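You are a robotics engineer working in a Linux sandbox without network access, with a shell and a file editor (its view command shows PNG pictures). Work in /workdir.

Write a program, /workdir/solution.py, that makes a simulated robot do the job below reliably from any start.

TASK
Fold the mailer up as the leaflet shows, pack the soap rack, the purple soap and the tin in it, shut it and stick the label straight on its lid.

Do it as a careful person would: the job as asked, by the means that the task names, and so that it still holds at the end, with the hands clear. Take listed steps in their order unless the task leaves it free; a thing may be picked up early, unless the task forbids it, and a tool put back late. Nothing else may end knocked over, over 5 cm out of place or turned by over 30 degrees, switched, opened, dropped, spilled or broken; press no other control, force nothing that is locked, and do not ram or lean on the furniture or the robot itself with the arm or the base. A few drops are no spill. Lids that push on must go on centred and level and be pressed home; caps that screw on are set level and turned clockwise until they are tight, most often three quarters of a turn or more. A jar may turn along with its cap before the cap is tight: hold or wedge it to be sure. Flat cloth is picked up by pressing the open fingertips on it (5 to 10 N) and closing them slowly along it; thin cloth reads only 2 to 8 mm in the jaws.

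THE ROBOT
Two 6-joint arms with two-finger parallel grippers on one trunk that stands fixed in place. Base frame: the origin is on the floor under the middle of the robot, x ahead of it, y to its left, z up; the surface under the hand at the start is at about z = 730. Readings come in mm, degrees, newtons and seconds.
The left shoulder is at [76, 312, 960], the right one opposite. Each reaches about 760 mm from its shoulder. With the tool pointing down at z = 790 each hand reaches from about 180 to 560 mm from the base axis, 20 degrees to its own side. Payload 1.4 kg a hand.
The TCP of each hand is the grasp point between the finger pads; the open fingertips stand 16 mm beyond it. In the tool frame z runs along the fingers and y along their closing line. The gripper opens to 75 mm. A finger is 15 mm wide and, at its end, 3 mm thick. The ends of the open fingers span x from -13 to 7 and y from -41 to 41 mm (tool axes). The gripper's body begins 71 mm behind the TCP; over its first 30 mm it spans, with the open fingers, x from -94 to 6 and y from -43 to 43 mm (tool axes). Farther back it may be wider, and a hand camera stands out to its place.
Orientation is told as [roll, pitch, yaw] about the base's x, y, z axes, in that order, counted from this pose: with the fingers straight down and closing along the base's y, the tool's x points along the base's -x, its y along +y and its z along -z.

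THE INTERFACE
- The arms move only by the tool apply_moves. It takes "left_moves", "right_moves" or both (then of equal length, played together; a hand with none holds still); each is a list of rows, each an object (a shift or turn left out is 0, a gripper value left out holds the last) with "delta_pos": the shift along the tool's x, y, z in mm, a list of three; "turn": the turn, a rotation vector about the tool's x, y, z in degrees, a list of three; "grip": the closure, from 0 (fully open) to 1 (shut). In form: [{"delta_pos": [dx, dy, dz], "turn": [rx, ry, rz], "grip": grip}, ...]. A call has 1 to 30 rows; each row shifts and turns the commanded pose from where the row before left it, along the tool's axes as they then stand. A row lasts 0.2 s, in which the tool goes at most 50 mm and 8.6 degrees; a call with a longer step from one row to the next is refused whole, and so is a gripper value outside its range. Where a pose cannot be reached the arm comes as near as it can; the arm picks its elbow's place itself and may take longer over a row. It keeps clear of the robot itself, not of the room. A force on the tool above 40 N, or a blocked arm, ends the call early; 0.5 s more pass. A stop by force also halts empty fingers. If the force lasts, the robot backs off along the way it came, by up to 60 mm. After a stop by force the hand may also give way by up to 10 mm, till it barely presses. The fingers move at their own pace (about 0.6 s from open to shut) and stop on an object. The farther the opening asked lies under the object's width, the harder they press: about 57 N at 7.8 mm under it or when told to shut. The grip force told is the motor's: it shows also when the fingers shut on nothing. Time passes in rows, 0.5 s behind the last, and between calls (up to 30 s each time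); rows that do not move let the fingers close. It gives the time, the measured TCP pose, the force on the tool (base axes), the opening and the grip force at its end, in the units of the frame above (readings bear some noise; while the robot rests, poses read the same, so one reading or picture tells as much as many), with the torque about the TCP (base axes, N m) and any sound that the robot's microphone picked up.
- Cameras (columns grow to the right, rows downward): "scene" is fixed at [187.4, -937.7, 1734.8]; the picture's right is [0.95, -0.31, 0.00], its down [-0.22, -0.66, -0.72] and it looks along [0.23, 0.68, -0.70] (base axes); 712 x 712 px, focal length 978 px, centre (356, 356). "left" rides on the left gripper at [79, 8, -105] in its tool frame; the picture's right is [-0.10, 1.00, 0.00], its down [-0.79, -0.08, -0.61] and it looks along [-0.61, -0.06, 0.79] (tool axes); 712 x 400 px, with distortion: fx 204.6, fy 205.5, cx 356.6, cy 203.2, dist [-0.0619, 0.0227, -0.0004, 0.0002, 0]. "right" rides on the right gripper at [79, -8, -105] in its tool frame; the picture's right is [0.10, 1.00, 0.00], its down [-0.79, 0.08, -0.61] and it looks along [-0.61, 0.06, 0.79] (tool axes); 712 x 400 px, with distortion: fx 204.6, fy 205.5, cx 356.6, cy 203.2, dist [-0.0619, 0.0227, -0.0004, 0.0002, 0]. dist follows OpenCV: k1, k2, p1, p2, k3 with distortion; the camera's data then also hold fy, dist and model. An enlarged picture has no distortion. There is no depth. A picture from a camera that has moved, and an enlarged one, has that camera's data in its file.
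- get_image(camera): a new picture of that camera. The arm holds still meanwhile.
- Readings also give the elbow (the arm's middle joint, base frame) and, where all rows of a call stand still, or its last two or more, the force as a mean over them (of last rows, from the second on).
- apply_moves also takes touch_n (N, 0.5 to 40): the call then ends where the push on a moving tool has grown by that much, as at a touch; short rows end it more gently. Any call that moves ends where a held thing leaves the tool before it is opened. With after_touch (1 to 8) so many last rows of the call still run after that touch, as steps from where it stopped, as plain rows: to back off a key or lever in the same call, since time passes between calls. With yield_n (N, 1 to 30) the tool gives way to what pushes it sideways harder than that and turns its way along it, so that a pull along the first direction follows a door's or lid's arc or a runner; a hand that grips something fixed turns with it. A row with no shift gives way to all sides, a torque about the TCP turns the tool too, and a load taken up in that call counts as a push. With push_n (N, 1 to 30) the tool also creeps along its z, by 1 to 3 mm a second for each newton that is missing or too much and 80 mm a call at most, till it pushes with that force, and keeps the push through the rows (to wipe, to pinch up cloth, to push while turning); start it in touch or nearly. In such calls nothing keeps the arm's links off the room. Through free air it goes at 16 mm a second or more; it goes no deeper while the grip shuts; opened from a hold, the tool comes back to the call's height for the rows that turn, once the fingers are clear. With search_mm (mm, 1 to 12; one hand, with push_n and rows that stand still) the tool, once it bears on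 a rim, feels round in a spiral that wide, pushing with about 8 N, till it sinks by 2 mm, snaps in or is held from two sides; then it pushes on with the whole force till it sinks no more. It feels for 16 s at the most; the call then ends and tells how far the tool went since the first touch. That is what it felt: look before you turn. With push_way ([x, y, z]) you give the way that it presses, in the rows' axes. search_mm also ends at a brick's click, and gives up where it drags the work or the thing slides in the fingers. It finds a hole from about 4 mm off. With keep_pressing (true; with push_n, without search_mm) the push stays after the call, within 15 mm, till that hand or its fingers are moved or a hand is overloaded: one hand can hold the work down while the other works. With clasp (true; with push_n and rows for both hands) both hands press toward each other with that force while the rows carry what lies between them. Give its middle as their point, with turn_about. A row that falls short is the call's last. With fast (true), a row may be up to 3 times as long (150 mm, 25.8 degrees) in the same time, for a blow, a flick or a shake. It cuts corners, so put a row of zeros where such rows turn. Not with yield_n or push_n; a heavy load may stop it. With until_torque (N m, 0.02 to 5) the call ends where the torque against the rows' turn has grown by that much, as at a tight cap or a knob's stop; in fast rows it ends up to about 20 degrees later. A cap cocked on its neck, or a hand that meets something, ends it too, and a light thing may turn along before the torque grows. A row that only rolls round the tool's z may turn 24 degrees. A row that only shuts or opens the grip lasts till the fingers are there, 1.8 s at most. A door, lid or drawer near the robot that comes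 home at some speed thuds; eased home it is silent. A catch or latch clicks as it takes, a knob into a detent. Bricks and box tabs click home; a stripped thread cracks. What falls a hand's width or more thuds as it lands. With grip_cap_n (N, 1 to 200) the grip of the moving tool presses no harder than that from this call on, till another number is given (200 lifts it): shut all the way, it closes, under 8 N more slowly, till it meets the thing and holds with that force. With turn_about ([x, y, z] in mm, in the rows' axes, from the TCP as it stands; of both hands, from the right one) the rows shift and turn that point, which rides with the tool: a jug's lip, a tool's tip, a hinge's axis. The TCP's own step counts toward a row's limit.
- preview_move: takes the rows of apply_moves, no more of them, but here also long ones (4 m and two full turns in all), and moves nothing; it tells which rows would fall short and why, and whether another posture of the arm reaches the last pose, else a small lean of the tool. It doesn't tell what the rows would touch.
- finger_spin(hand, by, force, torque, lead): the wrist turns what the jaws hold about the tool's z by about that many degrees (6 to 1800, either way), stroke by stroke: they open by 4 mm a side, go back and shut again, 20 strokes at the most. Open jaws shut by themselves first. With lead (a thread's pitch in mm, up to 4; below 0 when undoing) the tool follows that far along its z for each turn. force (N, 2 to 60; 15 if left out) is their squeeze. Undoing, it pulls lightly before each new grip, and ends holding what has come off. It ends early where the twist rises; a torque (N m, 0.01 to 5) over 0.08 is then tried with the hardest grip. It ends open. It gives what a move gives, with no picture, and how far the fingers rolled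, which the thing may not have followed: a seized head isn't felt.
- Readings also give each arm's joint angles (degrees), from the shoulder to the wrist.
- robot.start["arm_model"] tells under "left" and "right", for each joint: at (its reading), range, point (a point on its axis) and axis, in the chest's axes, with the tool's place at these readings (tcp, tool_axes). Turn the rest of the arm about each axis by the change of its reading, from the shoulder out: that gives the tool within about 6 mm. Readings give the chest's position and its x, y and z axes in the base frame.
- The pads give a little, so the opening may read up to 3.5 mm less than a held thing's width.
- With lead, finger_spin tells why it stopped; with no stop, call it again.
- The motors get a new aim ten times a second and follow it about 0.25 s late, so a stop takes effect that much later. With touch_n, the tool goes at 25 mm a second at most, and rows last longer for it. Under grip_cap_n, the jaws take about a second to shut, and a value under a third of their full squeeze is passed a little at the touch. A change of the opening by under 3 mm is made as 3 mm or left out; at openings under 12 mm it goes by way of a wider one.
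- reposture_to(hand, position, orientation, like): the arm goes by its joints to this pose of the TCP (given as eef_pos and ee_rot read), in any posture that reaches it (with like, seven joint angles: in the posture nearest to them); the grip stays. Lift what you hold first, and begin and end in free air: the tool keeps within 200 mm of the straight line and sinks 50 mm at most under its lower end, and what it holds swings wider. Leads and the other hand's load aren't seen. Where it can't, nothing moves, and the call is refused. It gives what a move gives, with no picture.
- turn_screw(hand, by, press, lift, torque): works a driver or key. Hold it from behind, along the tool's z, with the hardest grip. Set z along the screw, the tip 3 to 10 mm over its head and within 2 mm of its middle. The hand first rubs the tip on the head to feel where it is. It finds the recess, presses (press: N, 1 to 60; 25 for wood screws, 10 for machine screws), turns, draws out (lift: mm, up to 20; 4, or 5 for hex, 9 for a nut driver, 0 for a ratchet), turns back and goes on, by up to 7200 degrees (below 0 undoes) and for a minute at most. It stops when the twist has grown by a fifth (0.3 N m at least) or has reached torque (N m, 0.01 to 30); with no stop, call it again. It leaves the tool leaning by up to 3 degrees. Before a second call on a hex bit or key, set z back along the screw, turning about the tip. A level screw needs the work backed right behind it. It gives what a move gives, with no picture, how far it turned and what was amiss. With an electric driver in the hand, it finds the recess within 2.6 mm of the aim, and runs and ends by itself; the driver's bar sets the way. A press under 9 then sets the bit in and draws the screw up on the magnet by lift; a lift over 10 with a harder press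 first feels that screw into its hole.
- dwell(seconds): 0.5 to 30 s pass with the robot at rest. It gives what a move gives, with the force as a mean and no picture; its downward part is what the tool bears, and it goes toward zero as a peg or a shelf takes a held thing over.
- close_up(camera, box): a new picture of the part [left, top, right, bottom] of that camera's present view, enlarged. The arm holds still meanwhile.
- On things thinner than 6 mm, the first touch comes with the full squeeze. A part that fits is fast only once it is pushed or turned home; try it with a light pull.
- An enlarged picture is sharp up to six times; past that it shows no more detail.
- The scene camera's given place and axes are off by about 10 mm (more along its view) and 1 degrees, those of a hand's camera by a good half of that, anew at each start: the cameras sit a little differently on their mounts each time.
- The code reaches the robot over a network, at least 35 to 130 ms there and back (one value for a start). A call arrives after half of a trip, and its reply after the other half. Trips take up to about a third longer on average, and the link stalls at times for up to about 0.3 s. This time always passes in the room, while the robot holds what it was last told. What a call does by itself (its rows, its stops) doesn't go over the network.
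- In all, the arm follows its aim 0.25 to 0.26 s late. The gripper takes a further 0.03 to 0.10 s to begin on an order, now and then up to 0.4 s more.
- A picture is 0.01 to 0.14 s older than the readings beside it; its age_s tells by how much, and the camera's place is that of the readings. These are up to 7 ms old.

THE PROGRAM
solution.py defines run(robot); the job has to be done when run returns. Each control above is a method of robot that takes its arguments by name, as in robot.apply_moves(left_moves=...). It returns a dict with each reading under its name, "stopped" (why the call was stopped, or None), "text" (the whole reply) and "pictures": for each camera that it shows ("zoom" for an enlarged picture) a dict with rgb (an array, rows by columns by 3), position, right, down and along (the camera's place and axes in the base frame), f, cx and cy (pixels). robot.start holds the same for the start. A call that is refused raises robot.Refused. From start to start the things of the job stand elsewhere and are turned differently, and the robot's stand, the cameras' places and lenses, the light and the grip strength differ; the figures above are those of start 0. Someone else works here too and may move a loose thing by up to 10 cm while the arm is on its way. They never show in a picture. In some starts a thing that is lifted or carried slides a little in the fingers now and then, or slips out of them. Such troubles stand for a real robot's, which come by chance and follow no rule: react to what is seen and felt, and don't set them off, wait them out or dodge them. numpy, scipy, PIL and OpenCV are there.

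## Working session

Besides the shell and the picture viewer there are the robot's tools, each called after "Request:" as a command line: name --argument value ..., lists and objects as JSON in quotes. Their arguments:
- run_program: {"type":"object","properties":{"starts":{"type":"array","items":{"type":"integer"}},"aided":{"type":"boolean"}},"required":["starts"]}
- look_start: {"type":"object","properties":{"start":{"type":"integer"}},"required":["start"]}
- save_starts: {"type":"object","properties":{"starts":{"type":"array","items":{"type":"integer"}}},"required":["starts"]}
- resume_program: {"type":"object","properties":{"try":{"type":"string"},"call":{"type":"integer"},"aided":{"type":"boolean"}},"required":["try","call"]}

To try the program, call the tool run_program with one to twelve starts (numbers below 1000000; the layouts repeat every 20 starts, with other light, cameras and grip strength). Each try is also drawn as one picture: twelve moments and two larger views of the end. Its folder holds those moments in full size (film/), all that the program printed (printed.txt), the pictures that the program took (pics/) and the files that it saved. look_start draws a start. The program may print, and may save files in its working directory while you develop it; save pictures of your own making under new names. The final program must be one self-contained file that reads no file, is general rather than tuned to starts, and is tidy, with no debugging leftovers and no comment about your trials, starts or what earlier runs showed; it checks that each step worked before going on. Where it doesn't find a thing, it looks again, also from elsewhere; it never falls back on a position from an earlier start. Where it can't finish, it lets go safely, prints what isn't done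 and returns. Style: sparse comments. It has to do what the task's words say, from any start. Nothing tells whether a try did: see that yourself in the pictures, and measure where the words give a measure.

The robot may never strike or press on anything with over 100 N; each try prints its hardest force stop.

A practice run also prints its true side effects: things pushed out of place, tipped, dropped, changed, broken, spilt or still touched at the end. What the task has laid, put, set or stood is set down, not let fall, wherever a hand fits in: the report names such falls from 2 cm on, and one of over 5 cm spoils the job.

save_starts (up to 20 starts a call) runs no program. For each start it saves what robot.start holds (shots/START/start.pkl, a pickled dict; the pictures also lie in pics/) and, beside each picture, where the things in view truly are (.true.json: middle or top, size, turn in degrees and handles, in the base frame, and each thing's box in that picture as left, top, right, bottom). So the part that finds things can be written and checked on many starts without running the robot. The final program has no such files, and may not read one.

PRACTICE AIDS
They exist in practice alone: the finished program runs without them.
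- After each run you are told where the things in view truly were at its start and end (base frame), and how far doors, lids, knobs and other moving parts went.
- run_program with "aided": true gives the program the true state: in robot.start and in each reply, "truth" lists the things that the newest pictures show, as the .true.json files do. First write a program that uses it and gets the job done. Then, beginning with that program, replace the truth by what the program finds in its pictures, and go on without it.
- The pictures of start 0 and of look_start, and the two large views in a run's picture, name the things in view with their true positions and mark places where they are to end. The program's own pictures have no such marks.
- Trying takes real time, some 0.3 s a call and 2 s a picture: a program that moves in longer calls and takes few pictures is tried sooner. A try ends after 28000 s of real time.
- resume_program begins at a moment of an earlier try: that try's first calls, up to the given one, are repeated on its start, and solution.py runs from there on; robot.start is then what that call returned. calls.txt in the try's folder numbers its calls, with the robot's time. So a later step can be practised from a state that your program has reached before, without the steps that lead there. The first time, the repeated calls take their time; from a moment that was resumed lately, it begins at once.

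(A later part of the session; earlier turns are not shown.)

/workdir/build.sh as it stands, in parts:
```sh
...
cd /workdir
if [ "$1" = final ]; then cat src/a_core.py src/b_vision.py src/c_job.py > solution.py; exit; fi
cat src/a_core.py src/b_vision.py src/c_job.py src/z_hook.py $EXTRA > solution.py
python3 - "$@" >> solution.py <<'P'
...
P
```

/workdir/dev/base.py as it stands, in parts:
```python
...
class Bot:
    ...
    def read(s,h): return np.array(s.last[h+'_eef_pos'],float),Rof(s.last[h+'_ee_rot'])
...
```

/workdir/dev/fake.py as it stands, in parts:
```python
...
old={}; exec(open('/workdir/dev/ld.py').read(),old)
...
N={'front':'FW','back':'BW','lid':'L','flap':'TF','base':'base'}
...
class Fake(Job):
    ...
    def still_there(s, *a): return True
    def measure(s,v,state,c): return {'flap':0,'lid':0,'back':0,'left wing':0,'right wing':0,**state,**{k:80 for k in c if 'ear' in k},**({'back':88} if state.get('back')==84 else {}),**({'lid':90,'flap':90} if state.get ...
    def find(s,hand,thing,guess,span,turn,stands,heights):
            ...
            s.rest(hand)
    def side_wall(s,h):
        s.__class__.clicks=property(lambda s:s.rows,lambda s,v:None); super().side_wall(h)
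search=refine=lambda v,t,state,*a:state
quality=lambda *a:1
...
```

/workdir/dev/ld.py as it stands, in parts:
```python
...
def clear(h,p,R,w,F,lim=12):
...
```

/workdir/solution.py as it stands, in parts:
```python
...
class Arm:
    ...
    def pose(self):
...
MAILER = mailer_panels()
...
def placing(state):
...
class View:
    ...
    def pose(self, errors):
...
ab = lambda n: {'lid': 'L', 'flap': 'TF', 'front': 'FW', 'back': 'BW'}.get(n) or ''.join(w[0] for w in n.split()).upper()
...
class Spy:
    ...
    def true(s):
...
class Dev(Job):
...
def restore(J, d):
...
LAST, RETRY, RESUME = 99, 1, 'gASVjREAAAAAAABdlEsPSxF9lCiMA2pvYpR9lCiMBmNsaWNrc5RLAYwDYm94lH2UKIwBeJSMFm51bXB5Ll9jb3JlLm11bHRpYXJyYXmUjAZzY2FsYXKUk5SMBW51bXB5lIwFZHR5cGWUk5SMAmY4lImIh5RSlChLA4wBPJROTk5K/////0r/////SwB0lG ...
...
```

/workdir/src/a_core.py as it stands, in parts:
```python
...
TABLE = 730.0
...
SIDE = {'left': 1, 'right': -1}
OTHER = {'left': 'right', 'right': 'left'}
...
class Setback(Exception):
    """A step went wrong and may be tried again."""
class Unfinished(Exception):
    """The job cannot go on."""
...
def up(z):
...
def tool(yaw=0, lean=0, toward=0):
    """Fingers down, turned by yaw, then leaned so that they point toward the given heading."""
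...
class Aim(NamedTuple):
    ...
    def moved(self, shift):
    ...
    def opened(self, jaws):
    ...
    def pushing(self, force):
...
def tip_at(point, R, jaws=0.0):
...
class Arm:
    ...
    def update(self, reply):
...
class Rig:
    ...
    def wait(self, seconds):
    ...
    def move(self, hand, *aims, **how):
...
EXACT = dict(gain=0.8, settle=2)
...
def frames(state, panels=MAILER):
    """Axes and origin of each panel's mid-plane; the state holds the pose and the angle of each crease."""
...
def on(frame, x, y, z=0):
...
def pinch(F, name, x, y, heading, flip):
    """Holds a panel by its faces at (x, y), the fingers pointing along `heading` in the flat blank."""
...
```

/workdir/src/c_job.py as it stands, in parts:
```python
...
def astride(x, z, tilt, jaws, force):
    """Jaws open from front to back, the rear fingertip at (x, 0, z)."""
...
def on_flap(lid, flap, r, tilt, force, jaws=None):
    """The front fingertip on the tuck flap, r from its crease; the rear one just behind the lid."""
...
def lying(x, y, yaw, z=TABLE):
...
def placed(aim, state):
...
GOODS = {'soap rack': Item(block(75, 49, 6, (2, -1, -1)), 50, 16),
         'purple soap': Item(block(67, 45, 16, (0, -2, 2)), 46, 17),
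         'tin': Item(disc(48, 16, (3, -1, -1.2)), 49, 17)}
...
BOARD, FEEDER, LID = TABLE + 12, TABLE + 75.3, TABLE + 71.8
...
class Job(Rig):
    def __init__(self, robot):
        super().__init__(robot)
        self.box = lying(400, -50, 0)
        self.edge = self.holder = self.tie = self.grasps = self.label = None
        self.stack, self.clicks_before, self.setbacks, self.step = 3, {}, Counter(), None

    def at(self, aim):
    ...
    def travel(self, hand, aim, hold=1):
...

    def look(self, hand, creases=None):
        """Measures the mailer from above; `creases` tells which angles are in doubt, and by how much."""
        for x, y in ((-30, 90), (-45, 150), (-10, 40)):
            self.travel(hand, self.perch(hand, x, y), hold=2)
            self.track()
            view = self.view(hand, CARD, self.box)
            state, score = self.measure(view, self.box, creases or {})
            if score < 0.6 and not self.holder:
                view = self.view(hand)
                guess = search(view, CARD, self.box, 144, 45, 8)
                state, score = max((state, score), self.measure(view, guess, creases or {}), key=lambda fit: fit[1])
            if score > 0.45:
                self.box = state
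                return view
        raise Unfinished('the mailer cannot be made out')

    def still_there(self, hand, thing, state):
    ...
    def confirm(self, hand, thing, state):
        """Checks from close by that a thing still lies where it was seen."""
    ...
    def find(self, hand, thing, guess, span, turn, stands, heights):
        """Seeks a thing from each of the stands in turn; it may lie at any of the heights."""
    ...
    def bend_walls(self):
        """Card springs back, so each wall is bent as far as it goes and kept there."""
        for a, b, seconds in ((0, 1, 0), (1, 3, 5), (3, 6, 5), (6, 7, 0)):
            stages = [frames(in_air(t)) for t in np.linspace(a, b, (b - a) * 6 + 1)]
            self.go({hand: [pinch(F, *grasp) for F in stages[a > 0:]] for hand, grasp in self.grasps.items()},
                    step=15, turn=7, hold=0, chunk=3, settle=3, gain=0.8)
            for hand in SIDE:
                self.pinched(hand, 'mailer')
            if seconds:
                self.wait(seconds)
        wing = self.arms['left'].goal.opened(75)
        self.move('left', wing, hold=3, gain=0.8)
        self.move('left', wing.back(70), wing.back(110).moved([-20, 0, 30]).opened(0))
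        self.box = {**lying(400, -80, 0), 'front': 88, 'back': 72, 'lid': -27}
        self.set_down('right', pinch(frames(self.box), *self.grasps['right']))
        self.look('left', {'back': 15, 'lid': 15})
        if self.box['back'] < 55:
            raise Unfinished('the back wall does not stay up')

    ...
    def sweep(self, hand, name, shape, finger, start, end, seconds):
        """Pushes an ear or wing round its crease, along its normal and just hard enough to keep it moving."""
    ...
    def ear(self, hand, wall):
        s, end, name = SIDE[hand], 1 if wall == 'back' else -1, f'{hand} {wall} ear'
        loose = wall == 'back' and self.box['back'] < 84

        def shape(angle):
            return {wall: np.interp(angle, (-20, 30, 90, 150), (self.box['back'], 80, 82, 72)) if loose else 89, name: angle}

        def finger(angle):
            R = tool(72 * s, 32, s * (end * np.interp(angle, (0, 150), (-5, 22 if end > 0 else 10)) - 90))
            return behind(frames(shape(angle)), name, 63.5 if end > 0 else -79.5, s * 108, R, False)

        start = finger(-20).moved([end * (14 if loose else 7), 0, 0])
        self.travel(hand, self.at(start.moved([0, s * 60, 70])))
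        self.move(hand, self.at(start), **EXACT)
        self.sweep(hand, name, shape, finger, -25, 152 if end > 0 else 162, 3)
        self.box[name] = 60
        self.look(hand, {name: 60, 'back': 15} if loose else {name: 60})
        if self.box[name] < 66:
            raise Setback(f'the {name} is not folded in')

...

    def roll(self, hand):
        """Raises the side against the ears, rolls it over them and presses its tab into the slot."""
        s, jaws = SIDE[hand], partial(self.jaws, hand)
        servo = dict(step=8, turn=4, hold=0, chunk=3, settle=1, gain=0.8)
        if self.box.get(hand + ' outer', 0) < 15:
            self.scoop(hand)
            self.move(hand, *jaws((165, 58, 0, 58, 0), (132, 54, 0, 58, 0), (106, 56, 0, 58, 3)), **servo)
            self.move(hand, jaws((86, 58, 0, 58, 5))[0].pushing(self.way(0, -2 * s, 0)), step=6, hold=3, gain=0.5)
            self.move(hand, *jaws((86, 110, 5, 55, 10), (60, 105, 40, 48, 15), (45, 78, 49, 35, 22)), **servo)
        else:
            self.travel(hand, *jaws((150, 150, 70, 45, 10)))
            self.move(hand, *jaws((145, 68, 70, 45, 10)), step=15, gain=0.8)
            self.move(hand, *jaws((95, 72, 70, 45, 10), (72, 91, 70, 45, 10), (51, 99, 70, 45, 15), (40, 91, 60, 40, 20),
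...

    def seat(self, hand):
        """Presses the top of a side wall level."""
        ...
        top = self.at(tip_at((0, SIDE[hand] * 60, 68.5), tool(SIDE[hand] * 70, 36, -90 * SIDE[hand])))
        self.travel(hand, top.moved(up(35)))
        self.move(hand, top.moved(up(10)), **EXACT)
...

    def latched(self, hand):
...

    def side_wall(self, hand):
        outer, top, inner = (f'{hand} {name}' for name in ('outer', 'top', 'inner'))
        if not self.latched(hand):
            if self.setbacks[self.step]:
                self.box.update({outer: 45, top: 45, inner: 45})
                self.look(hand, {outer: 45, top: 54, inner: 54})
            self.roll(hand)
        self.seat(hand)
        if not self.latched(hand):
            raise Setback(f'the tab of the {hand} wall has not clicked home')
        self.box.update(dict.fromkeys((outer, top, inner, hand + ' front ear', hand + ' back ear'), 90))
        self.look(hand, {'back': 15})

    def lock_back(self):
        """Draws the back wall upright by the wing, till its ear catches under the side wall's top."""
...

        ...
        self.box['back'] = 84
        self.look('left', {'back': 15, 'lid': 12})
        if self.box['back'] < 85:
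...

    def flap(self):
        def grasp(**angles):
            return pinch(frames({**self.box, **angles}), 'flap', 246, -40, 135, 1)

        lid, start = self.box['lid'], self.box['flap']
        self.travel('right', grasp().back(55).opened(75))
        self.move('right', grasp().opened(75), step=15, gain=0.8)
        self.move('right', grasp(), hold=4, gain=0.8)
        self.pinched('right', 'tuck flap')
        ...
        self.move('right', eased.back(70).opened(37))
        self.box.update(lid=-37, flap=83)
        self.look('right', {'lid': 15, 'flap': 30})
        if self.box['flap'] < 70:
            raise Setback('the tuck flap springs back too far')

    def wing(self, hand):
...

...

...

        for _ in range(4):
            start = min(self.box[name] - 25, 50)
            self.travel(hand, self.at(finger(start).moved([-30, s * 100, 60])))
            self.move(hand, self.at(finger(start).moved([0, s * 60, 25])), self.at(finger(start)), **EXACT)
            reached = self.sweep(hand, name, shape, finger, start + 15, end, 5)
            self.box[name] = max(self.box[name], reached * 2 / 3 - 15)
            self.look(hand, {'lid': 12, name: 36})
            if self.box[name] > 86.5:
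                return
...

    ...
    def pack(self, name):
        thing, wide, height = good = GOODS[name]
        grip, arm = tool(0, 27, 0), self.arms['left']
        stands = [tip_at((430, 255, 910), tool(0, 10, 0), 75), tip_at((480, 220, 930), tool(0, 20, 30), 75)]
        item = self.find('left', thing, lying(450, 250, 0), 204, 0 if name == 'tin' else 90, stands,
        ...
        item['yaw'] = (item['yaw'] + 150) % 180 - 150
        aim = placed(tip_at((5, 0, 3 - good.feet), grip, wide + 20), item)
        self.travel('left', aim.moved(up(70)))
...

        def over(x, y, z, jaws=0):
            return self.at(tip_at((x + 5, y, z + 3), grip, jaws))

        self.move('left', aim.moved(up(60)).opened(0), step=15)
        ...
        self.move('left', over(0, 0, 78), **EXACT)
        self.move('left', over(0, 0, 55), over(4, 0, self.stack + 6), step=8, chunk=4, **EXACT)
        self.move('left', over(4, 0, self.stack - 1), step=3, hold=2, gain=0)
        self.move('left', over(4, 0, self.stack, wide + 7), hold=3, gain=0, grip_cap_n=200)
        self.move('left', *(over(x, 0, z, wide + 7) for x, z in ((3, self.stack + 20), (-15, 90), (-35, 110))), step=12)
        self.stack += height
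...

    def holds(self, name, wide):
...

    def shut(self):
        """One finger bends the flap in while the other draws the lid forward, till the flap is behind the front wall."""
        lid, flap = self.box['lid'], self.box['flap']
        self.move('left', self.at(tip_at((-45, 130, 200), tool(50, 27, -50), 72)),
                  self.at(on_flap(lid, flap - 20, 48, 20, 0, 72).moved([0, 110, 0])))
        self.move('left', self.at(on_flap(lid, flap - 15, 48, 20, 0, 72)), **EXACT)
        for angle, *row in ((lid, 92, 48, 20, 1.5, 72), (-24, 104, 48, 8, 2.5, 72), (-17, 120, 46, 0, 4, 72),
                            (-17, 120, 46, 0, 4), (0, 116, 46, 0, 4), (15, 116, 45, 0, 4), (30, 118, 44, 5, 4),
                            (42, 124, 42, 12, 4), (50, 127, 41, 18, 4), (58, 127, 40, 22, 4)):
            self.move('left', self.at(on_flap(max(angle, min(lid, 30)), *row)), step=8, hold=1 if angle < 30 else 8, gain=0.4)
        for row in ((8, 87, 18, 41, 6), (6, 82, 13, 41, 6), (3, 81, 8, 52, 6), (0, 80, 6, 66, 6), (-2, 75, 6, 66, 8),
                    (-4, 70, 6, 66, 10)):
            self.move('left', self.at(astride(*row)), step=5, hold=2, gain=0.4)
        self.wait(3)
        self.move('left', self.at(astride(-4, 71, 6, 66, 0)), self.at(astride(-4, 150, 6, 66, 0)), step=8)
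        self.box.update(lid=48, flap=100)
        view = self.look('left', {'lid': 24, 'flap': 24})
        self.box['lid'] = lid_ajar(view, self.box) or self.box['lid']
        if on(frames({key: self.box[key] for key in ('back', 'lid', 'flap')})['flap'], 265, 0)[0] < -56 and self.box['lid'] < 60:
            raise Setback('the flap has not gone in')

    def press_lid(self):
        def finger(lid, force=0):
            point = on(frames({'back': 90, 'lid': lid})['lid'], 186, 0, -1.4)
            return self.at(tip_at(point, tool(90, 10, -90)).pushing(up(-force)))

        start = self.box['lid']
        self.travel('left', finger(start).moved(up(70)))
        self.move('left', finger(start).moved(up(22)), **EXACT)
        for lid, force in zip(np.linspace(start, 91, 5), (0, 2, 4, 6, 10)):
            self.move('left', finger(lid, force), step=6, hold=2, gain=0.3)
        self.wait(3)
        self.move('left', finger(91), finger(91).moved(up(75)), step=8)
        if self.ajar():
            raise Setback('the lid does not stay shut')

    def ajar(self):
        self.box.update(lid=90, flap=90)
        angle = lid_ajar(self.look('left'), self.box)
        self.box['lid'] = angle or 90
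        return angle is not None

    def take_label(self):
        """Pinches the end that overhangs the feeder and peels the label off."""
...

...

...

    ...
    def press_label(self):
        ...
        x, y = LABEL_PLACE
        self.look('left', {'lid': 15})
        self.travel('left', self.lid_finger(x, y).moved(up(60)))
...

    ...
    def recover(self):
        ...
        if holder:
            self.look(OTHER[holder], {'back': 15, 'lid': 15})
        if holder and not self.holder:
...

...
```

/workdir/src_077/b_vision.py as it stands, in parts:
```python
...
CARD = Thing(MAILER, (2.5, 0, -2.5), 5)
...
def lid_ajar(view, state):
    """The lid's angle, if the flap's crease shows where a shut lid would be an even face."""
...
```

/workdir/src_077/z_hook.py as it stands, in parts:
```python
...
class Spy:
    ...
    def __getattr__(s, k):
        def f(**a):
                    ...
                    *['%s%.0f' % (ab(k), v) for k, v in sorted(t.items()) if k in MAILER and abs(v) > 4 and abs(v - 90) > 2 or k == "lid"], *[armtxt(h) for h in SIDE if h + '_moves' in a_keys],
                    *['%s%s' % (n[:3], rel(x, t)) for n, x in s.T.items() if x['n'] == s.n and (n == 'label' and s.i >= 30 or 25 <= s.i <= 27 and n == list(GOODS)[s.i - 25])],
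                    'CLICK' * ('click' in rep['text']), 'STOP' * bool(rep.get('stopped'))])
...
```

```bash
cd /workdir && python3 - <<'P'
p='src/c_job.py'; s=open(p).read()
def rep(a,b,n=1):
    global s
    assert s.count(a)>=1,a
    if n==1: assert s.count(a)==1,(s.count(a),a)
    s=s.replace(a,b)
rep("        self.stack, self.clicks_before, self.setbacks, self.step = 3, {}, Counter(), None\n","        self.stack, self.clicks_before, self.doubts = 3, {}, {}\n")
rep('''    def look(self, hand, creases=None):
        """Measures the mailer from above; `creases` tells which angles are in doubt, and by how much."""
''','''    def expect(self, creases):
        """Notes for the next look each crease's likely angle, and by how much it may be off."""
        for name, (angle, span) in creases.items():
            self.box[name], self.doubts[name] = angle, span

    def look(self, hand, **creases):
        """Measures the mailer from above, and those creases anew that may have moved by the given angles."""
        creases.update(self.doubts)
''')
rep("creases or {}","creases",2)
rep("""                self.box = state
                return view
""","""                self.box, self.doubts = state, {}
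                return view
""")
rep("self.look('left', {'back': 15, 'lid': 15})","self.look('left', back=15, lid=15)")
rep("""        self.sweep(hand, name, shape, finger, -25, 152 if end > 0 else 162, 3)
        self.box[name] = 60
        self.look(hand, {name: 60, 'back': 15} if loose else {name: 60})
""","""        self.expect({name: (60, 60), 'back': (self.box['back'], 15 if loose else 3)})
        self.sweep(hand, name, shape, finger, -25, 152 if end > 0 else 162, 3)
        self.look(hand)
""")
rep("    def roll(self, hand):","    def roll(self, hand, flat):")
rep("        if self.box.get(hand + ' outer', 0) < 15:\n","        if flat:\n")
a=s.index("    def side_wall(self, hand):"); b=s.index("    def lock_back(self):")
s=s[:a]+'''    def side_wall(self, hand):
        wall = [f'{hand} {name}' for name in ('outer', 'top', 'inner')]
        if not self.latched(hand):
            flat = self.box.get(wall[0], 0) < 15
            self.expect(dict.fromkeys(wall, (48, 48)))
            self.roll(hand, flat)
        self.seat(hand)
        if not self.latched(hand):
            raise Setback(f'the tab of the {hand} wall has not clicked home')
        self.box.update(dict.fromkeys([*wall, hand + ' front ear', hand + ' back ear'], 90))
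        self.doubts.clear()
        self.look(hand, back=15)

'''+s[b:]
rep("self.look('left', {'back': 15, 'lid': 12})","self.look('left', back=15, lid=12)")
rep("""        def grasp(**angles):
            return pinch(frames({**self.box, **angles}), 'flap', 246, -40, 135, 1)

        lid, start = self.box['lid'], self.box['flap']
""","""        def grasp(**angles):
            return pinch(frames({**before, **angles}), 'flap', 246, -40, 135, 1)

        before = dict(self.box)
        lid, start = before['lid'], before['flap']
        self.expect({'lid': (lid, 24), 'flap': (45, 54)})
""")
rep("""        self.box.update(lid=-37, flap=83)
        self.look('right', {'lid': 15, 'flap': 30})
""","""        self.expect({'lid': (-37, 15), 'flap': (83, 30)})
        self.look('right')
""")
rep("""            start = min(self.box[name] - 25, 50)
""","""            before = self.box[name]
            start = min(before - 25, 50)
""")
rep("""            reached = self.sweep(hand, name, shape, finger, start + 15, end, 5)
            self.box[name] = max(self.box[name], reached * 2 / 3 - 15)
            self.look(hand, {'lid': 12, name: 36})
""","""            self.expect({name: (50, 54)})
            reached = self.sweep(hand, name, shape, finger, start + 15, end, 5)
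            self.expect({name: (max(before, reached * 2 / 3 - 15), 36)})
            self.look(hand, lid=12)
""")
rep("self.look(OTHER[holder], {'back': 15, 'lid': 15})","self.look(OTHER[holder], back=15, lid=15)")
rep("self.look('left', {'lid': 15})","self.look('left', lid=15)")
# shut
a=s.index("    def shut(self):"); b=s.index("    def take_label(self):")
s=s[:a]+'''    def shut(self):
        """One finger bends the flap in while the other draws the lid forward, till the flap is behind the front wall."""
        self.look('left', lid=12, flap=24)
        lid, flap = self.box['lid'], self.box['flap']
        self.expect({'lid': (15, 60), 'flap': (90, 30)})
        self.move('left', self.at(tip_at((-45, 130, 200), tool(50, 27, -50), 72)),
                  self.at(on_flap(lid, flap - 30, 48, 20, 0, 72).moved([0, 110, 0])))
        self.move('left', self.at(on_flap(lid, flap - 25, 48, 20, 0, 72)), **EXACT)
        for angle, *row in ((lid, 92, 48, 20, 1.5, 72), (-24, 104, 48, 8, 2.5, 72), (-17, 120, 46, 0, 4, 72),
                            (-17, 120, 46, 0, 4), (0, 116, 46, 0, 4), (15, 116, 45, 0, 4), (30, 118, 44, 5, 4),
                            (42, 124, 42, 12, 4), (50, 127, 41, 18, 4), (58, 127, 40, 22, 4)):
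            self.move('left', self.at(on_flap(max(angle, min(lid, 30)), *row)), step=8, hold=1 if angle < 30 else 8, gain=0.4)
        for row in ((8, 87, 18, 41, 6), (6, 82, 13, 41, 6), (3, 81, 8, 52, 6), (0, 80, 6, 66, 6), (-2, 75, 6, 66, 8),
                    (-4, 70, 6, 66, 10)):
            self.move('left', self.at(astride(*row)), step=5, hold=2, gain=0.4)
        self.wait(3)
        self.move('left', *(self.at(astride(-4, z, 6, 66, 0)) for z in (71, 150, 215)), step=8)
        self.expect({'lid': (48, 24), 'flap': (100, 24)})
        view = self.look('left')
        self.box['lid'] = lid_ajar(view, self.box) or self.box['lid']
        if on(frames({key: self.box[key] for key in ('back', 'lid', 'flap')})['flap'], 265, 0)[0] < -56 and self.box['lid'] < 60:
            raise Setback('the flap has not gone in')

    def press_lid(self):
        def finger(lid, force=0):
            point = on(frames({'back': 90, 'lid': lid})['lid'], 186, 0, -1.4)
            return self.at(tip_at(point, tool(90, 10, -90)).pushing(up(-force)))

        self.travel('left', finger(50).moved(up(70)))
        self.move('left', finger(50).moved(up(22)), **EXACT)
        for lid, force in ((52, 0), (62, 1), (72, 2), (82, 3), (91, 5), (91, 10)):
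            self.move('left', finger(lid, force), step=6, hold=2, gain=0.3)
        self.wait(3)
        self.move('left', finger(91), finger(91).moved(up(75)), step=8)
        if self.ajar():
            raise Setback('the lid does not stay shut')

    def ajar(self):
        self.box.update(lid=90, flap=90)
        angle = lid_ajar(self.look('left'), self.box)
        self.box['lid'] = angle or 90
        return angle is not None

'''+s[b:]
rep("""        aim = placed(tip_at((5, 0, 3 - good.feet), grip, wide + 20), item)""","""        aim = placed(tip_at((6, 0, 3 - good.feet), tool(0, 27, 0), wide + 20), item)""")
rep("        grip, arm = tool(0, 27, 0), self.arms['left']\n","")
rep("""            return self.at(tip_at((x + 5, y, z + 3), grip, jaws))
""","""            """+'"""'+"""The hand leans more over the mouth, to pass under the tuck flap."""+'"""'+"""
            return self.at(tip_at((x + 6, y, z + 3), tool(0, np.interp(z, (45, 75), (27, 38)), 0), jaws))
""")
rep("over(4, 0, self.stack + 6)","over(2, 0, self.stack + 6)")
rep("over(4, 0, self.stack - 1)","over(2, 0, self.stack - 1)")
rep("over(4, 0, self.stack, wide + 7)","over(2, 0, self.stack, wide + 7)")
rep("((3, self.stack + 20), (-15, 90), (-35, 110))","((1, self.stack + 8), (-1, 55), (-6, 75), (-18, 95), (-40, 110))")
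open(p,'w').write(s)
p='src/z_hook.py'; s=open(p).read()
rep("s.i >= 30 or 25 <= s.i <= 27 and n == list(GOODS)[s.i - 25]","s.i >= 28 or 23 <= s.i <= 25 and n == list(GOODS)[s.i - 23]")
open(p,'w').write(s)
P
grep -n "look(" src/c_job.py; grep -n "def clear" -A22 dev/ld.py; grep -n "def hand_pts" -A22 dev/ld.py
```

```text
139:    def look(self, hand, **creases):
208:        self.look('left')
224:        self.look('left')
237:        self.look('right')
303:        self.look('left', back=15, lid=15)
320:        self.look(OTHER[self.holder])
378:        self.look(hand)
448:        self.look(hand, back=15)
469:        self.look('left', back=15, lid=12)
492:        self.look('right')
519:            self.look(hand, lid=12)
561:            self.look('left')
570:        self.look('left')
578:        self.look('left', lid=12, flap=24)
594:        view = self.look('left')
615:        angle = lid_ajar(self.look('left'), self.box)
686:        self.look('left', lid=15)
758:            self.look(OTHER[holder], back=15, lid=15)
22:def clear(h,p,R,w,F,lim=12):
23-    P,r=hand_pts(h,p,R,w); out={}
24-    for n,(Rn,pn) in F.items():
25-        if w>0 and abs((p-pn)@Rn[:,2])<1.5 and abs(R[:,1]@Rn[:,2])>.99: continue
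26-        Q=(P-pn)@Rn; ins,e=pdist(Q,PANELS[n][3]); dz=np.abs(Q[:,2])-1.4
27-        d=np.where(ins,dz,np.hypot(e,np.maximum(dz,0)))-r; m=d.min()
28-        near=ins&(np.abs(Q[:,2])<2.5+r)
29-        if m<0 and near.any():
30-            m=-min((Q[ins,2]+r[ins]).max()+1.4,(-Q[ins,2]+r[ins]).max()+1.4,(e+r)[near].max())
31-        if m<lim: out[n]=round(float(m))
32-    return out
33-def draw(name,scenes,size=330,span=520,ctr=(390,-55,810)):
34-    rows=[]
35-    for F,hands in scenes:
36-        ims=[]
37-        for U in (np.array([[0,-1,0],[-1,0,0]]),np.array([[0,-1,0],[0,0,-1]]),np.array([[1,0,0],[0,0,-1]])):
38-            im=np.full((size,size,3),255,'u1'); pr=lambda X:(((np.array(X,float)-ctr)@U.T)*size/span+size/2).round().astype(int)
39-            if U[1,2]: y=int(pr([0,0,730])[1]); cv2.line(im,(0,y),(size,y),(150,150,150))
40-            for (h,p,R,w) in hands:
41-                P,r=hand_pts(h,p,R,w); c=(255,150,150) if h=='left' else (150,150,255)
42-                for u,rr in zip(pr(P),r): cv2.circle(im,tuple(map(int,u)),int(rr*size/span),c,1)
43-            for n in F: cv2.polylines(im,[pr([at(F,n,x,y) for x,y in PANELS[n][3]])],True,(0,70,120),1)
44-            cv2.rectangle(im,(0,0),(size-1,size-1),(0,0,0)); ims.append(im)
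12:def hand_pts(h,p,R,w):
13-    q,m=ik(h,p,R); S,k=spheres(h,q,w); sel=(k>=1)&(k!=6)&(k!=7)&(k!=8)
14-    pl=np.array([(x,y,z) for x in np.linspace(-96,8,11) for y in np.linspace(-43,43,9) for z in(-62,-85)])
15-    A=np.r_[finger_pts(w,4),pl]@R.T+p
16-    return np.r_[A,S[sel]],np.r_[np.zeros(len(A)),RAD[k[sel]]]
17-def pdist(P,poly):
18-    poly=np.array(poly,float); a=poly; b=np.roll(poly,-1,0); d=b-a
19-    t=np.clip(((P[:,None,:2]-a)*d).sum(2)/(d*d).sum(1),0,1); e=np.linalg.norm(P[:,None,:2]-a-t[...,None]*d,axis=2).min(1)
20-    x,y=P[:,0:1],P[:,1:2]; ins=((((a[:,1]>y)!=(b[:,1]>y))&(x<a[:,0]+(y-a[:,1])*d[:,0]/np.where(d[:,1]==0,1e-9,d[:,1]))).sum(1)%2)==1
21-    return ins,e
22-def clear(h,p,R,w,F,lim=12):
23-    P,r=hand_pts(h,p,R,w); out={}
24-    for n,(Rn,pn) in F.items():
25-        if w>0 and abs((p-pn)@Rn[:,2])<1.5 and abs(R[:,1]@Rn[:,2])>.99: continue
26-        Q=(P-pn)@Rn; ins,e=pdist(Q,PANELS[n][3]); dz=np.abs(Q[:,2])-1.4
27-        d=np.where(ins,dz,np.hypot(e,np.maximum(dz,0)))-r; m=d.min()
28-        near=ins&(np.abs(Q[:,2])<2.5+r)
29-        if m<0 and near.any():
30-            m=-min((Q[ins,2]+r[ins]).max()+1.4,(-Q[ins,2]+r[ins]).max()+1.4,(e+r)[near].max())
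31-        if m<lim: out[n]=round(float(m))
32-    return out
33-def draw(name,scenes,size=330,span=520,ctr=(390,-55,810)):
34-    rows=[]
```

```bash
cd /workdir && cat > dev/q12.py <<'P'
import sys; sys.argv=sys.argv[:1]
exec(open('/workdir/dev/fake.py').read().split("if __name__")[0])
box={**lying(392,40,-15),'front':89,'back':90,'lid':-30,'flap':86,'left wing':90,'right wing':90}
for h in SIDE: box.update({h+' '+k:90 for k in ('outer','top','inner','front ear','back ear')})
F={N[k]:v for k,v in frames(box).items()}
for jaws in (50,57):
  for x,z in ((-30,100),(-15,95),(-18,95),(0,90),(-6,75),(0,78),(0,66),(0,55),(-1,55),(1,45),(2,37),(2,20),(2,3)):
    for lean in (np.interp(z,(45,75),(27,38)),27):
        a=placed(tip_at((x+6,0,z+3),tool(0,lean,0),jaws),box)
        print(jaws,x,z,round(lean),old['clear']('left',a.p,a.R,jaws,F,16),np.round(old['chk']('left',a.p,a.R,jaws)[:2]),end='   |   ')
    print()
P
python3 dev/q12.py | head -13; sed -n 536,574p src/c_job.py
```

```text
50 -30 100 38 {} [49. 43.]   |   50 -30 100 27 {} [62. 62.]   |   
50 -15 95 38 {} [52. 57.]   |   50 -15 95 27 {'TF': 10} [65. 74.]   |   
50 -18 95 38 {} [51. 54.]   |   50 -18 95 27 {'TF': 11} [64. 71.]   |   
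50 0 90 38 {'TF': 12} [55. 72.]   |   50 0 90 27 {'TF': -6} [66. 87.]   |   
50 -6 75 38 {'TF': 8} [52. 66.]   |   50 -6 75 27 {'TF': -13} [65. 79.]   |   
50 0 78 38 {'TF': 4} [54. 72.]   |   50 0 78 27 {'TF': -14} [67. 85.]   |   
50 0 66 35 {'TF': -7} [57. 75.]   |   50 0 66 27 {'TF': -12} [66. 84.]   |   
50 0 55 31 {'TF': -2} [61. 80.]   |   50 0 55 27 {'TF': -14} [65. 84.]   |   
50 -1 55 31 {'TF': -1} [60. 79.]   |   50 -1 55 27 {'TF': -14} [65. 84.]   |   
50 1 45 27 {'TF': 3} [65. 85.]   |   50 1 45 27 {'TF': 3} [65. 85.]   |   
50 2 37 27 {'TF': 0} [65. 86.]   |   50 2 37 27 {'TF': 0} [65. 86.]   |   
50 2 20 27 {'L': 13, 'TF': 14} [64. 86.]   |   50 2 20 27 {'L': 13, 'TF': 14} [64. 86.]   |   
50 2 3 27 {'base': 0, 'FW': 11, 'BW': 12, 'L': 5, 'TF': 5} [63. 86.]   |   50 2 3 27 {'base': 0, 'FW': 11, 'BW': 12, 'L': 5, 'TF': 5} [63. 86.]   |   
    def pack(self, name):
        thing, wide, height = good = GOODS[name]
        stands = [tip_at((430, 255, 910), tool(0, 10, 0), 75), tip_at((480, 220, 930), tool(0, 20, 30), 75)]
        item = self.find('left', thing, lying(450, 250, 0), 204, 0 if name == 'tin' else 90, stands,
                         (BOARD + good.feet, TABLE + good.feet))
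        if item is None:
            raise Unfinished(f'the {name} cannot be found')
        item['yaw'] = (item['yaw'] + 150) % 180 - 150
        aim = placed(tip_at((6, 0, 3 - good.feet), tool(0, 27, 0), wide + 20), item)
        self.travel('left', aim.moved(up(70)))
        self.move('left', aim.moved(up(22)), **EXACT)
        self.confirm('left', thing, item)
        self.move('left', aim, step=8, gain=0.8)
        self.move('left', aim.opened(0), hold=6, gain=0, grip_cap_n=15)
        self.holds(name, wide)

        def over(x, y, z, jaws=0):
            """The hand leans more over the mouth, to pass under the tuck flap."""
            return self.at(tip_at((x + 6, y, z + 3), tool(0, np.interp(z, (45, 75), (27, 38)), 0), jaws))

        self.move('left', aim.moved(up(60)).opened(0), step=15)
        self.travel('left', over(-30, 150, 110))
        self.move('left', over(-30, 0, 100), over(0, 0, 90))
        if not self.still_there('left', CARD, self.box):
            self.move('left', over(-30, 0, 130))
            self.look('left')
            self.move('left', over(-30, 0, 130), over(0, 0, 90))
        self.holds(name, wide)
        self.move('left', over(0, 0, 78), **EXACT)
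        self.move('left', over(0, 0, 55), over(2, 0, self.stack + 6), step=8, chunk=4, **EXACT)
        self.move('left', over(2, 0, self.stack - 1), step=3, hold=2, gain=0)
        self.move('left', over(2, 0, self.stack, wide + 7), hold=3, gain=0, grip_cap_n=200)
        self.move('left', *(over(x, 0, z, wide + 7) for x, z in ((1, self.stack + 8), (-1, 55), (-6, 75), (-18, 95), (-40, 110))), step=12)
        self.stack += height
        self.look('left')

    def holds(self, name, wide):
        if abs(self.arms['left'].width - wide + 1) > 4:
            raise Setback(f'the {name} is not in the fingers')
```

```bash
cd /workdir && cat > dev/q12.py <<'P'
import sys; sys.argv=sys.argv[:1]
exec(open('/workdir/dev/fake.py').read().split("if __name__")[0])
box={**lying(392,40,-15),'front':89,'back':90,'lid':-31,'flap':84,'left wing':90,'right wing':90}
for h in SIDE: box.update({h+' '+k:90 for k in ('outer','top','inner','front ear','back ear')})
F={N[k]:v for k,v in frames(box).items()}
for z in (78,66,55,45,37,28,20,12,3):
    print(z,end=': ')
    for lean in (27,31,35,39,43,47):
        a=placed(tip_at((0+6,0,z+3),tool(0,lean,0),54),box); c=old['clear']('left',a.p,a.R,54,F,30)
        print('%d: TF%s FW%s'%(lean,c.get('TF',''),c.get('FW','')),end=' | ')
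    print()
P
python3 dev/q12.py
```

```text
78: 27: TF-12 FW | 31: TF-7 FW | 35: TF0 FW | 39: TF8 FW | 43: TF15 FW | 47: TF23 FW | 
66: 27: TF-10 FW | 31: TF-7 FW | 35: TF-2 FW | 39: TF3 FW | 43: TF11 FW29 | 47: TF19 FW27 | 
55: 27: TF-1 FW | 31: TF2 FW | 35: TF4 FW28 | 39: TF9 FW25 | 43: TF15 FW22 | 47: TF21 FW19 | 
45: 27: TF-3 FW28 | 31: TF3 FW25 | 35: TF12 FW22 | 39: TF16 FW18 | 43: TF21 FW15 | 47: TF26 FW11 | 
37: 27: TF4 FW25 | 31: TF7 FW21 | 35: TF14 FW17 | 39: TF22 FW13 | 43: TF26 FW9 | 47: TF FW6 | 
28: 27: TF11 FW20 | 31: TF15 FW16 | 35: TF19 FW12 | 39: TF26 FW8 | 43: TF FW3 | 47: TF FW-1 | 
20: 27: TF17 FW17 | 31: TF21 FW12 | 35: TF25 FW7 | 39: TF FW3 | 43: TF FW-2 | 47: TF FW-9 | 
12: 27: TF14 FW13 | 31: TF22 FW8 | 35: TF FW3 | 39: TF FW-4 | 43: TF FW-10 | 47: TF FW-17 | 
3: 27: TF6 FW9 | 31: TF15 FW4 | 35: TF26 FW-1 | 39: TF FW-13 | 43: TF FW-19 | 47: TF FW-26 | 
```

```bash
cd /workdir && python3 - <<'P'
p='src/c_job.py'; s=open(p).read()
a=s.index("    def pack(self, name):"); b=s.index("    def holds(self")
s=s[:a]+'''    def pack(self, name):
        def lean(z):
            """Keeps the gripper between the front wall and the tuck flap."""
            return tool(0, np.interp(z, (3, 20, 37, 55, 66), (28, 30, 35, 42, 43)), 0)

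        def over(x, y, z, jaws=0):
            return self.at(tip_at((x + 6, y, z + 3), lean(z), jaws))

        thing, wide, height = good = GOODS[name]
        stands = [tip_at((430, 255, 910), tool(0, 10, 0), 75), tip_at((480, 220, 930), tool(0, 20, 30), 75)]
        item = self.find('left', thing, lying(450, 250, 0), 204, 0 if name == 'tin' else 90, stands,
                         (BOARD + good.feet, TABLE + good.feet))
        if item is None:
            raise Unfinished(f'the {name} cannot be found')
        item['yaw'] = (item['yaw'] + 150) % 180 - 150
        aim = placed(tip_at((6, 0, 3 - good.feet), lean(self.stack), wide + 20), item)
        self.travel('left', aim.moved(up(70)))
        self.move('left', aim.moved(up(22)), **EXACT)
        self.confirm('left', thing, item)
        self.move('left', aim, step=8, gain=0.8)
        self.move('left', aim.opened(0), hold=6, gain=0, grip_cap_n=15)
        self.holds(name, wide)
        self.move('left', aim.moved(up(60)).opened(0), step=15)
        self.travel('left', over(-20, 150, 110))
        self.move('left', over(-20, 0, 105), over(0, 0, 95))
        if not self.still_there('left', CARD, self.box):
            self.move('left', over(-30, 0, 130))
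            self.look('left')
            self.move('left', over(-30, 0, 130), over(0, 0, 95))
        self.holds(name, wide)
        shaft = [z for z in (66, 55, 37, 20) if z > self.stack + 8]
        self.move('left', over(1, 0, 88), **EXACT)
        self.move('left', *(over(1, 0, z) for z in (*shaft, self.stack + 6)), step=8, chunk=4, **EXACT)
        self.move('left', over(1, 0, self.stack - 1), step=3, hold=2, gain=0)
        self.move('left', over(1, 0, self.stack, wide + 7), hold=3, gain=0, grip_cap_n=200)
        self.move('left', *(over(0, 0, z, wide + 7) for z in shaft[::-1]), over(-15, 0, 90, wide + 7),
                  over(-45, 0, 115, wide + 7), step=12)
        self.stack += height
        self.look('left')

'''+s[b:]
open(p,'w').write(s)
p='dev/fake.py'; s=open(p).read()
s=s.replace("""    def side_wall(s,h):
        s.__class__.clicks=property(lambda s:s.rows,lambda s,v:None); super().side_wall(h)
""","""    def latched(s,h): return s.rows>s.clicks_before.setdefault(h,s.rows)
""")
s=s.replace("""**{k:80 for k in c if 'ear' in k},""","""**{k:80 for k in c if 'ear' in k},**{k:90 for k in c if 'wing' in k},""")
open(p,'w').write(s)
P
python3 dev/fake.py 1 'range(40)' 1 7 2>&1 | tail -50
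```

```text
1 scoop:393 r  n7 m30 b133 z46,79 g249 {} {'FEED': 16}
1 scoop:394 lr  n6 m30 b133 z44,43 g223 {} {'BOARD': 15}
1 seat:429 r J n11 m24 b95 z78,143 g54 {'RIW': -18, 'RLW': 14} {}
1 wing:515 l  n6 m26 b207 z45,91 g184 {} {'BOARD': 17}
1 pack:553 l  n2 m26 b336 z34,103 g532 {} {'BOARD': 6}
1 pack:555 l  n3 m31 b336 z12,81 g533 {} {'BOARD': 0}
1 pack:556 l  n1 m33 b351 z12,81 g533 {} {'BOARD': 0}
1 pack:558 l  n4 m23 b351 z27,96 g533 {} {'BOARD': 0}
1 pack:553 l  n2 m46 b168 z34,98 g486 {} {'BOARD': 5}
1 pack:555 l  n3 m46 b168 z12,76 g495 {} {'BOARD': 0}
1 pack:556 l  n1 m46 b181 z12,76 g506 {} {'BOARD': 0}
1 pack:558 l  n4 m46 b181 z27,91 g489 {} {'BOARD': 0}
1 pack:553 l  n2 m53 b156 z33,86 g501 {} {'BOARD': 5}
1 pack:555 l  n3 m52 b156 z11,64 g503 {} {'BOARD': 0}
1 pack:556 l  n1 m52 b156 z11,64 g504 {} {'BOARD': 0}
1 pack:558 l  n4 m52 b156 z26,79 g501 {} {'BOARD': 0}
1 take_label:634 r J n13 m10 b85 z95,152 g534 {} {'FEED': 19}
1 take_label:635 r  n2 m9 b50 z61,112 g534 {} {'FEED': 0}
1 take_label:636 r  n4 m11 b53 z61,112 g534 {} {'FEED': 0}
1 take_label:637 r  n1 m15 b67 z71,116 g534 {} {'FEED': 0}
1 take_label:638 r  n1 m15 b71 z82,120 g534 {} {'FEED': 6}
1 take_label:639 r  n15 m16 b74 z85,124 g534 {} {'FEED': 9}
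1 time 734.4000000000001
7 hand_over:269 l  n18 m21 b209 z37,76 g322 {} {'BOARD': 9}
7 bend_walls:292 lr  n13 m24 b144 z38,78 g247 {} {'BOARD': 10}
7 seat:429 l J n11 m16 b95 z78,143 g69 {'LIW': -17} {}
7 scoop:392 lr  n7 m26 b133 z48,33 g292 {} {'BOARD': 4, 'FEED': 10}
7 scoop:393 r  n7 m30 b133 z46,79 g249 {} {'FEED': 16}
7 scoop:394 lr  n6 m30 b133 z44,43 g223 {} {'BOARD': 15}
7 seat:429 r J n11 m24 b95 z78,143 g54 {'RIW': -18, 'RLW': 14} {}
7 wing:515 l  n6 m26 b207 z45,91 g184 {} {'BOARD': 17}
7 pack:553 l  n2 m22 b308 z34,103 g508 {} {'BOARD': 5}
7 pack:555 l  n3 m22 b308 z12,81 g517 {} {'BOARD': 0}
7 pack:556 l  n1 m22 b326 z12,81 g526 {} {'BOARD': 0}
7 pack:558 l  n4 m20 b326 z27,96 g508 {} {'BOARD': 0}
7 pack:553 l  n2 m27 b145 z34,98 g507 {} {'BOARD': 5}
7 pack:555 l  n3 m27 b145 z12,76 g517 {} {'BOARD': 0}
7 pack:556 l  n1 m27 b160 z12,76 g521 {} {'BOARD': 0}
7 pack:558 l  n4 m27 b160 z27,91 g503 {} {'BOARD': 0}
7 pack:553 l  n2 m46 b130 z33,86 g495 {} {'BOARD': 5}
7 pack:555 l  n3 m46 b130 z11,64 g496 {} {'BOARD': 0}
7 pack:556 l  n1 m46 b130 z11,64 g498 {} {'BOARD': 0}
7 pack:558 l  n4 m46 b130 z26,79 g494 {} {'BOARD': 0}
7 take_label:634 r J n13 m9 b82 z94,152 g535 {} {'FEED': 18}
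7 take_label:635 r  n2 m9 b47 z61,112 g535 {} {'FEED': 1}
7 take_label:636 r  n4 m10 b50 z61,112 g535 {} {'FEED': 0}
7 take_label:637 r  n1 m14 b64 z71,116 g535 {} {'FEED': 0}
7 take_label:638 r  n1 m15 b68 z82,120 g535 {} {'FEED': 6}
7 take_label:639 r  n15 m15 b71 z85,124 g535 {} {'FEED': 9}
7 time 736.2
```

```bash
cd /workdir && sed -i "s/        self.travel(hand, top.moved(up(35)))/        self.move(hand, top.moved(up(35)))/" src/c_job.py && cat > dev/x1.py <<'P'
def experiment(J):
    def show(tag):
        t = J.robot.true(); A = J.arms['left']; B = placing(J.box)
        line = '%s [%d] %s tip%s' % (tag, J.robot.n, ' '.join('%s%s' % (ab(k), round(v, 1)) for k, v in sorted(t.items()) if k in MAILER or k in ('x', 'y')), ((A.pose.tip - B[1]) @ B[0]).round(1))
        open('exp.txt', 'a').write(line + '\n'); return t.get('lid')
    try: J.press_lid()
    except Setback as e: print('!!', e)
    print('after press_lid', show('first'))
    for k, (x, force, R, wait) in enumerate([(-26, 10, tool(90, 10, -90), 3), (-26, 10, tool(90, 10, -90), 3), (-26, 14, tool(90, 10, -90), 3), (-26, 5, tool(90, 10, -90), 1),
            (-36, 10, tool(90, 10, -90), 1), (-10, 10, tool(90, 10, -90), 1), (15, 10, tool(90, 10, -90), 1), (-28, 6, tool(-75, 38, -90), 0), (20, 6, tool(-75, 38, -90), 0), (-28, 12, tool(-75, 38, -90), 0), (-36, 6, tool(-75, 38, -90), 0)]):
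        f = J.at(tip_at((x, 0, 71), R))
        J.travel('left', f.moved(up(70))); J.move('left', f.moved(up(28)), **EXACT); a = show('%d above' % k)
        J.move('left', f, f.pushing(up(-force)), step=5, hold=2, gain=0); b = show('%d press' % k)
        if wait: J.wait(wait); show('%d wait' % k)
        if k % 2:
            for g in (f.pushing(up(-force / 2)), f, f.moved(up(3)), f.moved(up(6)), f.moved(up(10)), f.moved(up(15))): J.move('left', g, hold=0, gain=0); show('%d rel' % k)
        J.move('left', f, f.moved(up(75)), step=8); print(k, x, force, a, b, show('%d off' % k))
def run(robot):
    J = Dev(Spy(robot, 0)); d = pickle.loads(base64.b64decode(RESUME))[0][2]; restore(J, d); J.step = 'x'; J.robot.J = J; J.robot.i = 27
    experiment(J)
P
EXTRA=dev/x1.py ./build.sh dev 99 1 077_start10 29 99 && python3 -c "import ast;ast.parse(open('solution.py').read())"
```

```text
resume 077_start10 call 468
```

Request:
resume_program --try "077_start10" --call 468 --aided true

```text
start 10: the program ran to its end; ended at 921 s after 105 calls; force stops 0; side effects: none; picture: runs/078_start10/film.png
truly, at the start (base frame, mm): mailer middle [411.0, -102.0, 731.0], turned -58.0 degrees; soap rack middle [549.0, 253.0, 750.0], turned -96.0 degrees; mailer inside top [415.0, -100.0, 733.0], turned -58.0 degrees; purple soap middle [379.0, 263.0, 750.0], turned -89.0 degrees; tin middle [464.0, 258.0, 750.0], turned -103.0 degrees; label middle [453.0, -390.0, 806.0], turned -90.0 degrees; mailer front wall middle [343.0, -144.0, 731.0], turned to -0.0 degrees (shut 90.0, open 0.0); mailer left front ear middle [292.0, -59.0, 731.0], turned to -0.0 degrees (shut 90.0, open 0.0); mailer right front ear middle [397.0, -229.0, 731.0], turned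 to -0.0 degrees (shut 90.0, open 0.0); mailer left outer wall middle [349.0, -2.0, 731.0], turned to -0.0 degrees (shut 90.0, open 0.0); mailer right outer wall middle [473.0, -203.0, 731.0], turned to -0.0 degrees (shut 90.0, open 0.0); mailer left wall top middle [329.0, 30.0, 731.0], turned to -0.0 degrees (shut 90.0, open 0.0); mailer back wall middle [480.0, -60.0, 731.0], turned to -0.0 degrees (shut 90.0, open 0.0); mailer right wall top middle [493.0, -235.0, 731.0], turned to -0.0 degrees (shut 90.0, open 0.0); mailer left inner wall middle [310.0, 62.0, 731.0], turned to -0.0 degrees (shut 90.0, open 0.0); mailer left back ear middle [426.0, 24.0, 731.0], turned to 0.0 degrees (shut 90.0, open 0.0)
truly, at the end (base frame, mm): mailer middle [382.0, 50.0, 731.0], turned -102.0 degrees; soap rack middle [389.0, 54.0, 741.0], turned -12.0 degrees; mailer inside top [386.0, 49.0, 733.0], turned -102.0 degrees; purple soap middle [390.0, 50.0, 757.0], turned -13.0 degrees; tin middle [388.0, 51.0, 774.0], turned -117.0 degrees; label middle [453.0, -390.0, 806.0], turned -90.0 degrees; mailer lid middle [383.0, 49.0, 808.0], turned to 78.6 degrees (shut 90.0, open 0.0); mailer tuck flap middle [341.0, 59.0, 785.0], turned to 99.6 degrees (shut 90.0, open 0.0); mailer left wall top middle [399.0, 128.0, 800.0], turned to 93.4 degrees (shut 90.0, open 0.0); mailer left lid wing middle [396.0, 120.0, 784.0], turned to 89.9 degrees (shut 90.0, open 0.0); mailer front wall middle [337.0, 59.0, 766.0], turned to 89.3 degrees (shut 90.0, open 0.0); mailer right wall top middle [365.0, -29.0, 800.0], turned to 94.6 degrees (shut 90.0, open 0.0); mailer right lid wing middle [365.0, -18.0, 784.0], turned to 94.7 degrees (shut 90.0, open 0.0); mailer left front ear middle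 [374.0, 133.0, 765.0], turned to 89.4 degrees (shut 90.0, open 0.0); mailer left inner wall middle [399.0, 124.0, 766.0], turned to 85.9 degrees (shut 90.0, open 0.0); mailer left outer wall middle [400.0, 131.0, 766.0], turned to 89.6 degrees (shut 90.0, open 0.0)
truly, parts that move: mailer front wall turns from 90 (shut) to 0 (open) degrees: -0 at the start, -7.1 to 139.1 on the way, 89.3 at the end; mailer left front ear turns from 90 (shut) to 0 (open) degrees: -0 at the start, -1.2 to 139.1 on the way, 89.4 at the end; mailer right front ear turns from 90 (shut) to 0 (open) degrees: -0 at the start, -6.8 to 154.9 on the way, 89.4 at the end; mailer left outer wall turns from 90 (shut) to 0 (open) degrees: -0 at the start, -1.6 to 90.4 on the way, 89.6 at the end; mailer right outer wall turns from 90 (shut) to 0 (open) degrees: -0 at the start, -1.7 to 90.4 on the way, 89.6 at the end; mailer left wall top turns from 90 (shut) to 0 (open) degrees: -0 at the start, -0 to 98.5 on the way, 93.4 at the end; mailer back wall turns from 90 (shut) to 0 (open) degrees: -0 at the start, -2.2 to 138.9 on the way, 91.1 at the end; mailer right wall top turns from 90 (shut) to 0 (open) degrees: -0 at the start, -0 to 99.8 on the way, 94.6 at the end
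  [482] q0.86 d-1,+1,-1.6 LW86/90
after press_lid 91.2
0 -26 10 91.2 91.5 77.1
1 -26 10 77.1 91.5 91.2
2 -26 14 91.2 91.5 77.1
3 -26 5 77.1 91.5 79.5
4 -36 10 79.5 91.5 91.2
5 -10 10 91.2 91.5 79.4
6 15 10 79.4 91.5 77.1
7 -28 6 77.1 91.5 77.2
8 20 6 77.2 91.5 91.0
9 -28 12 91.0 91.5 76.9
10 -36 6 76.9 91.5 78.6
```

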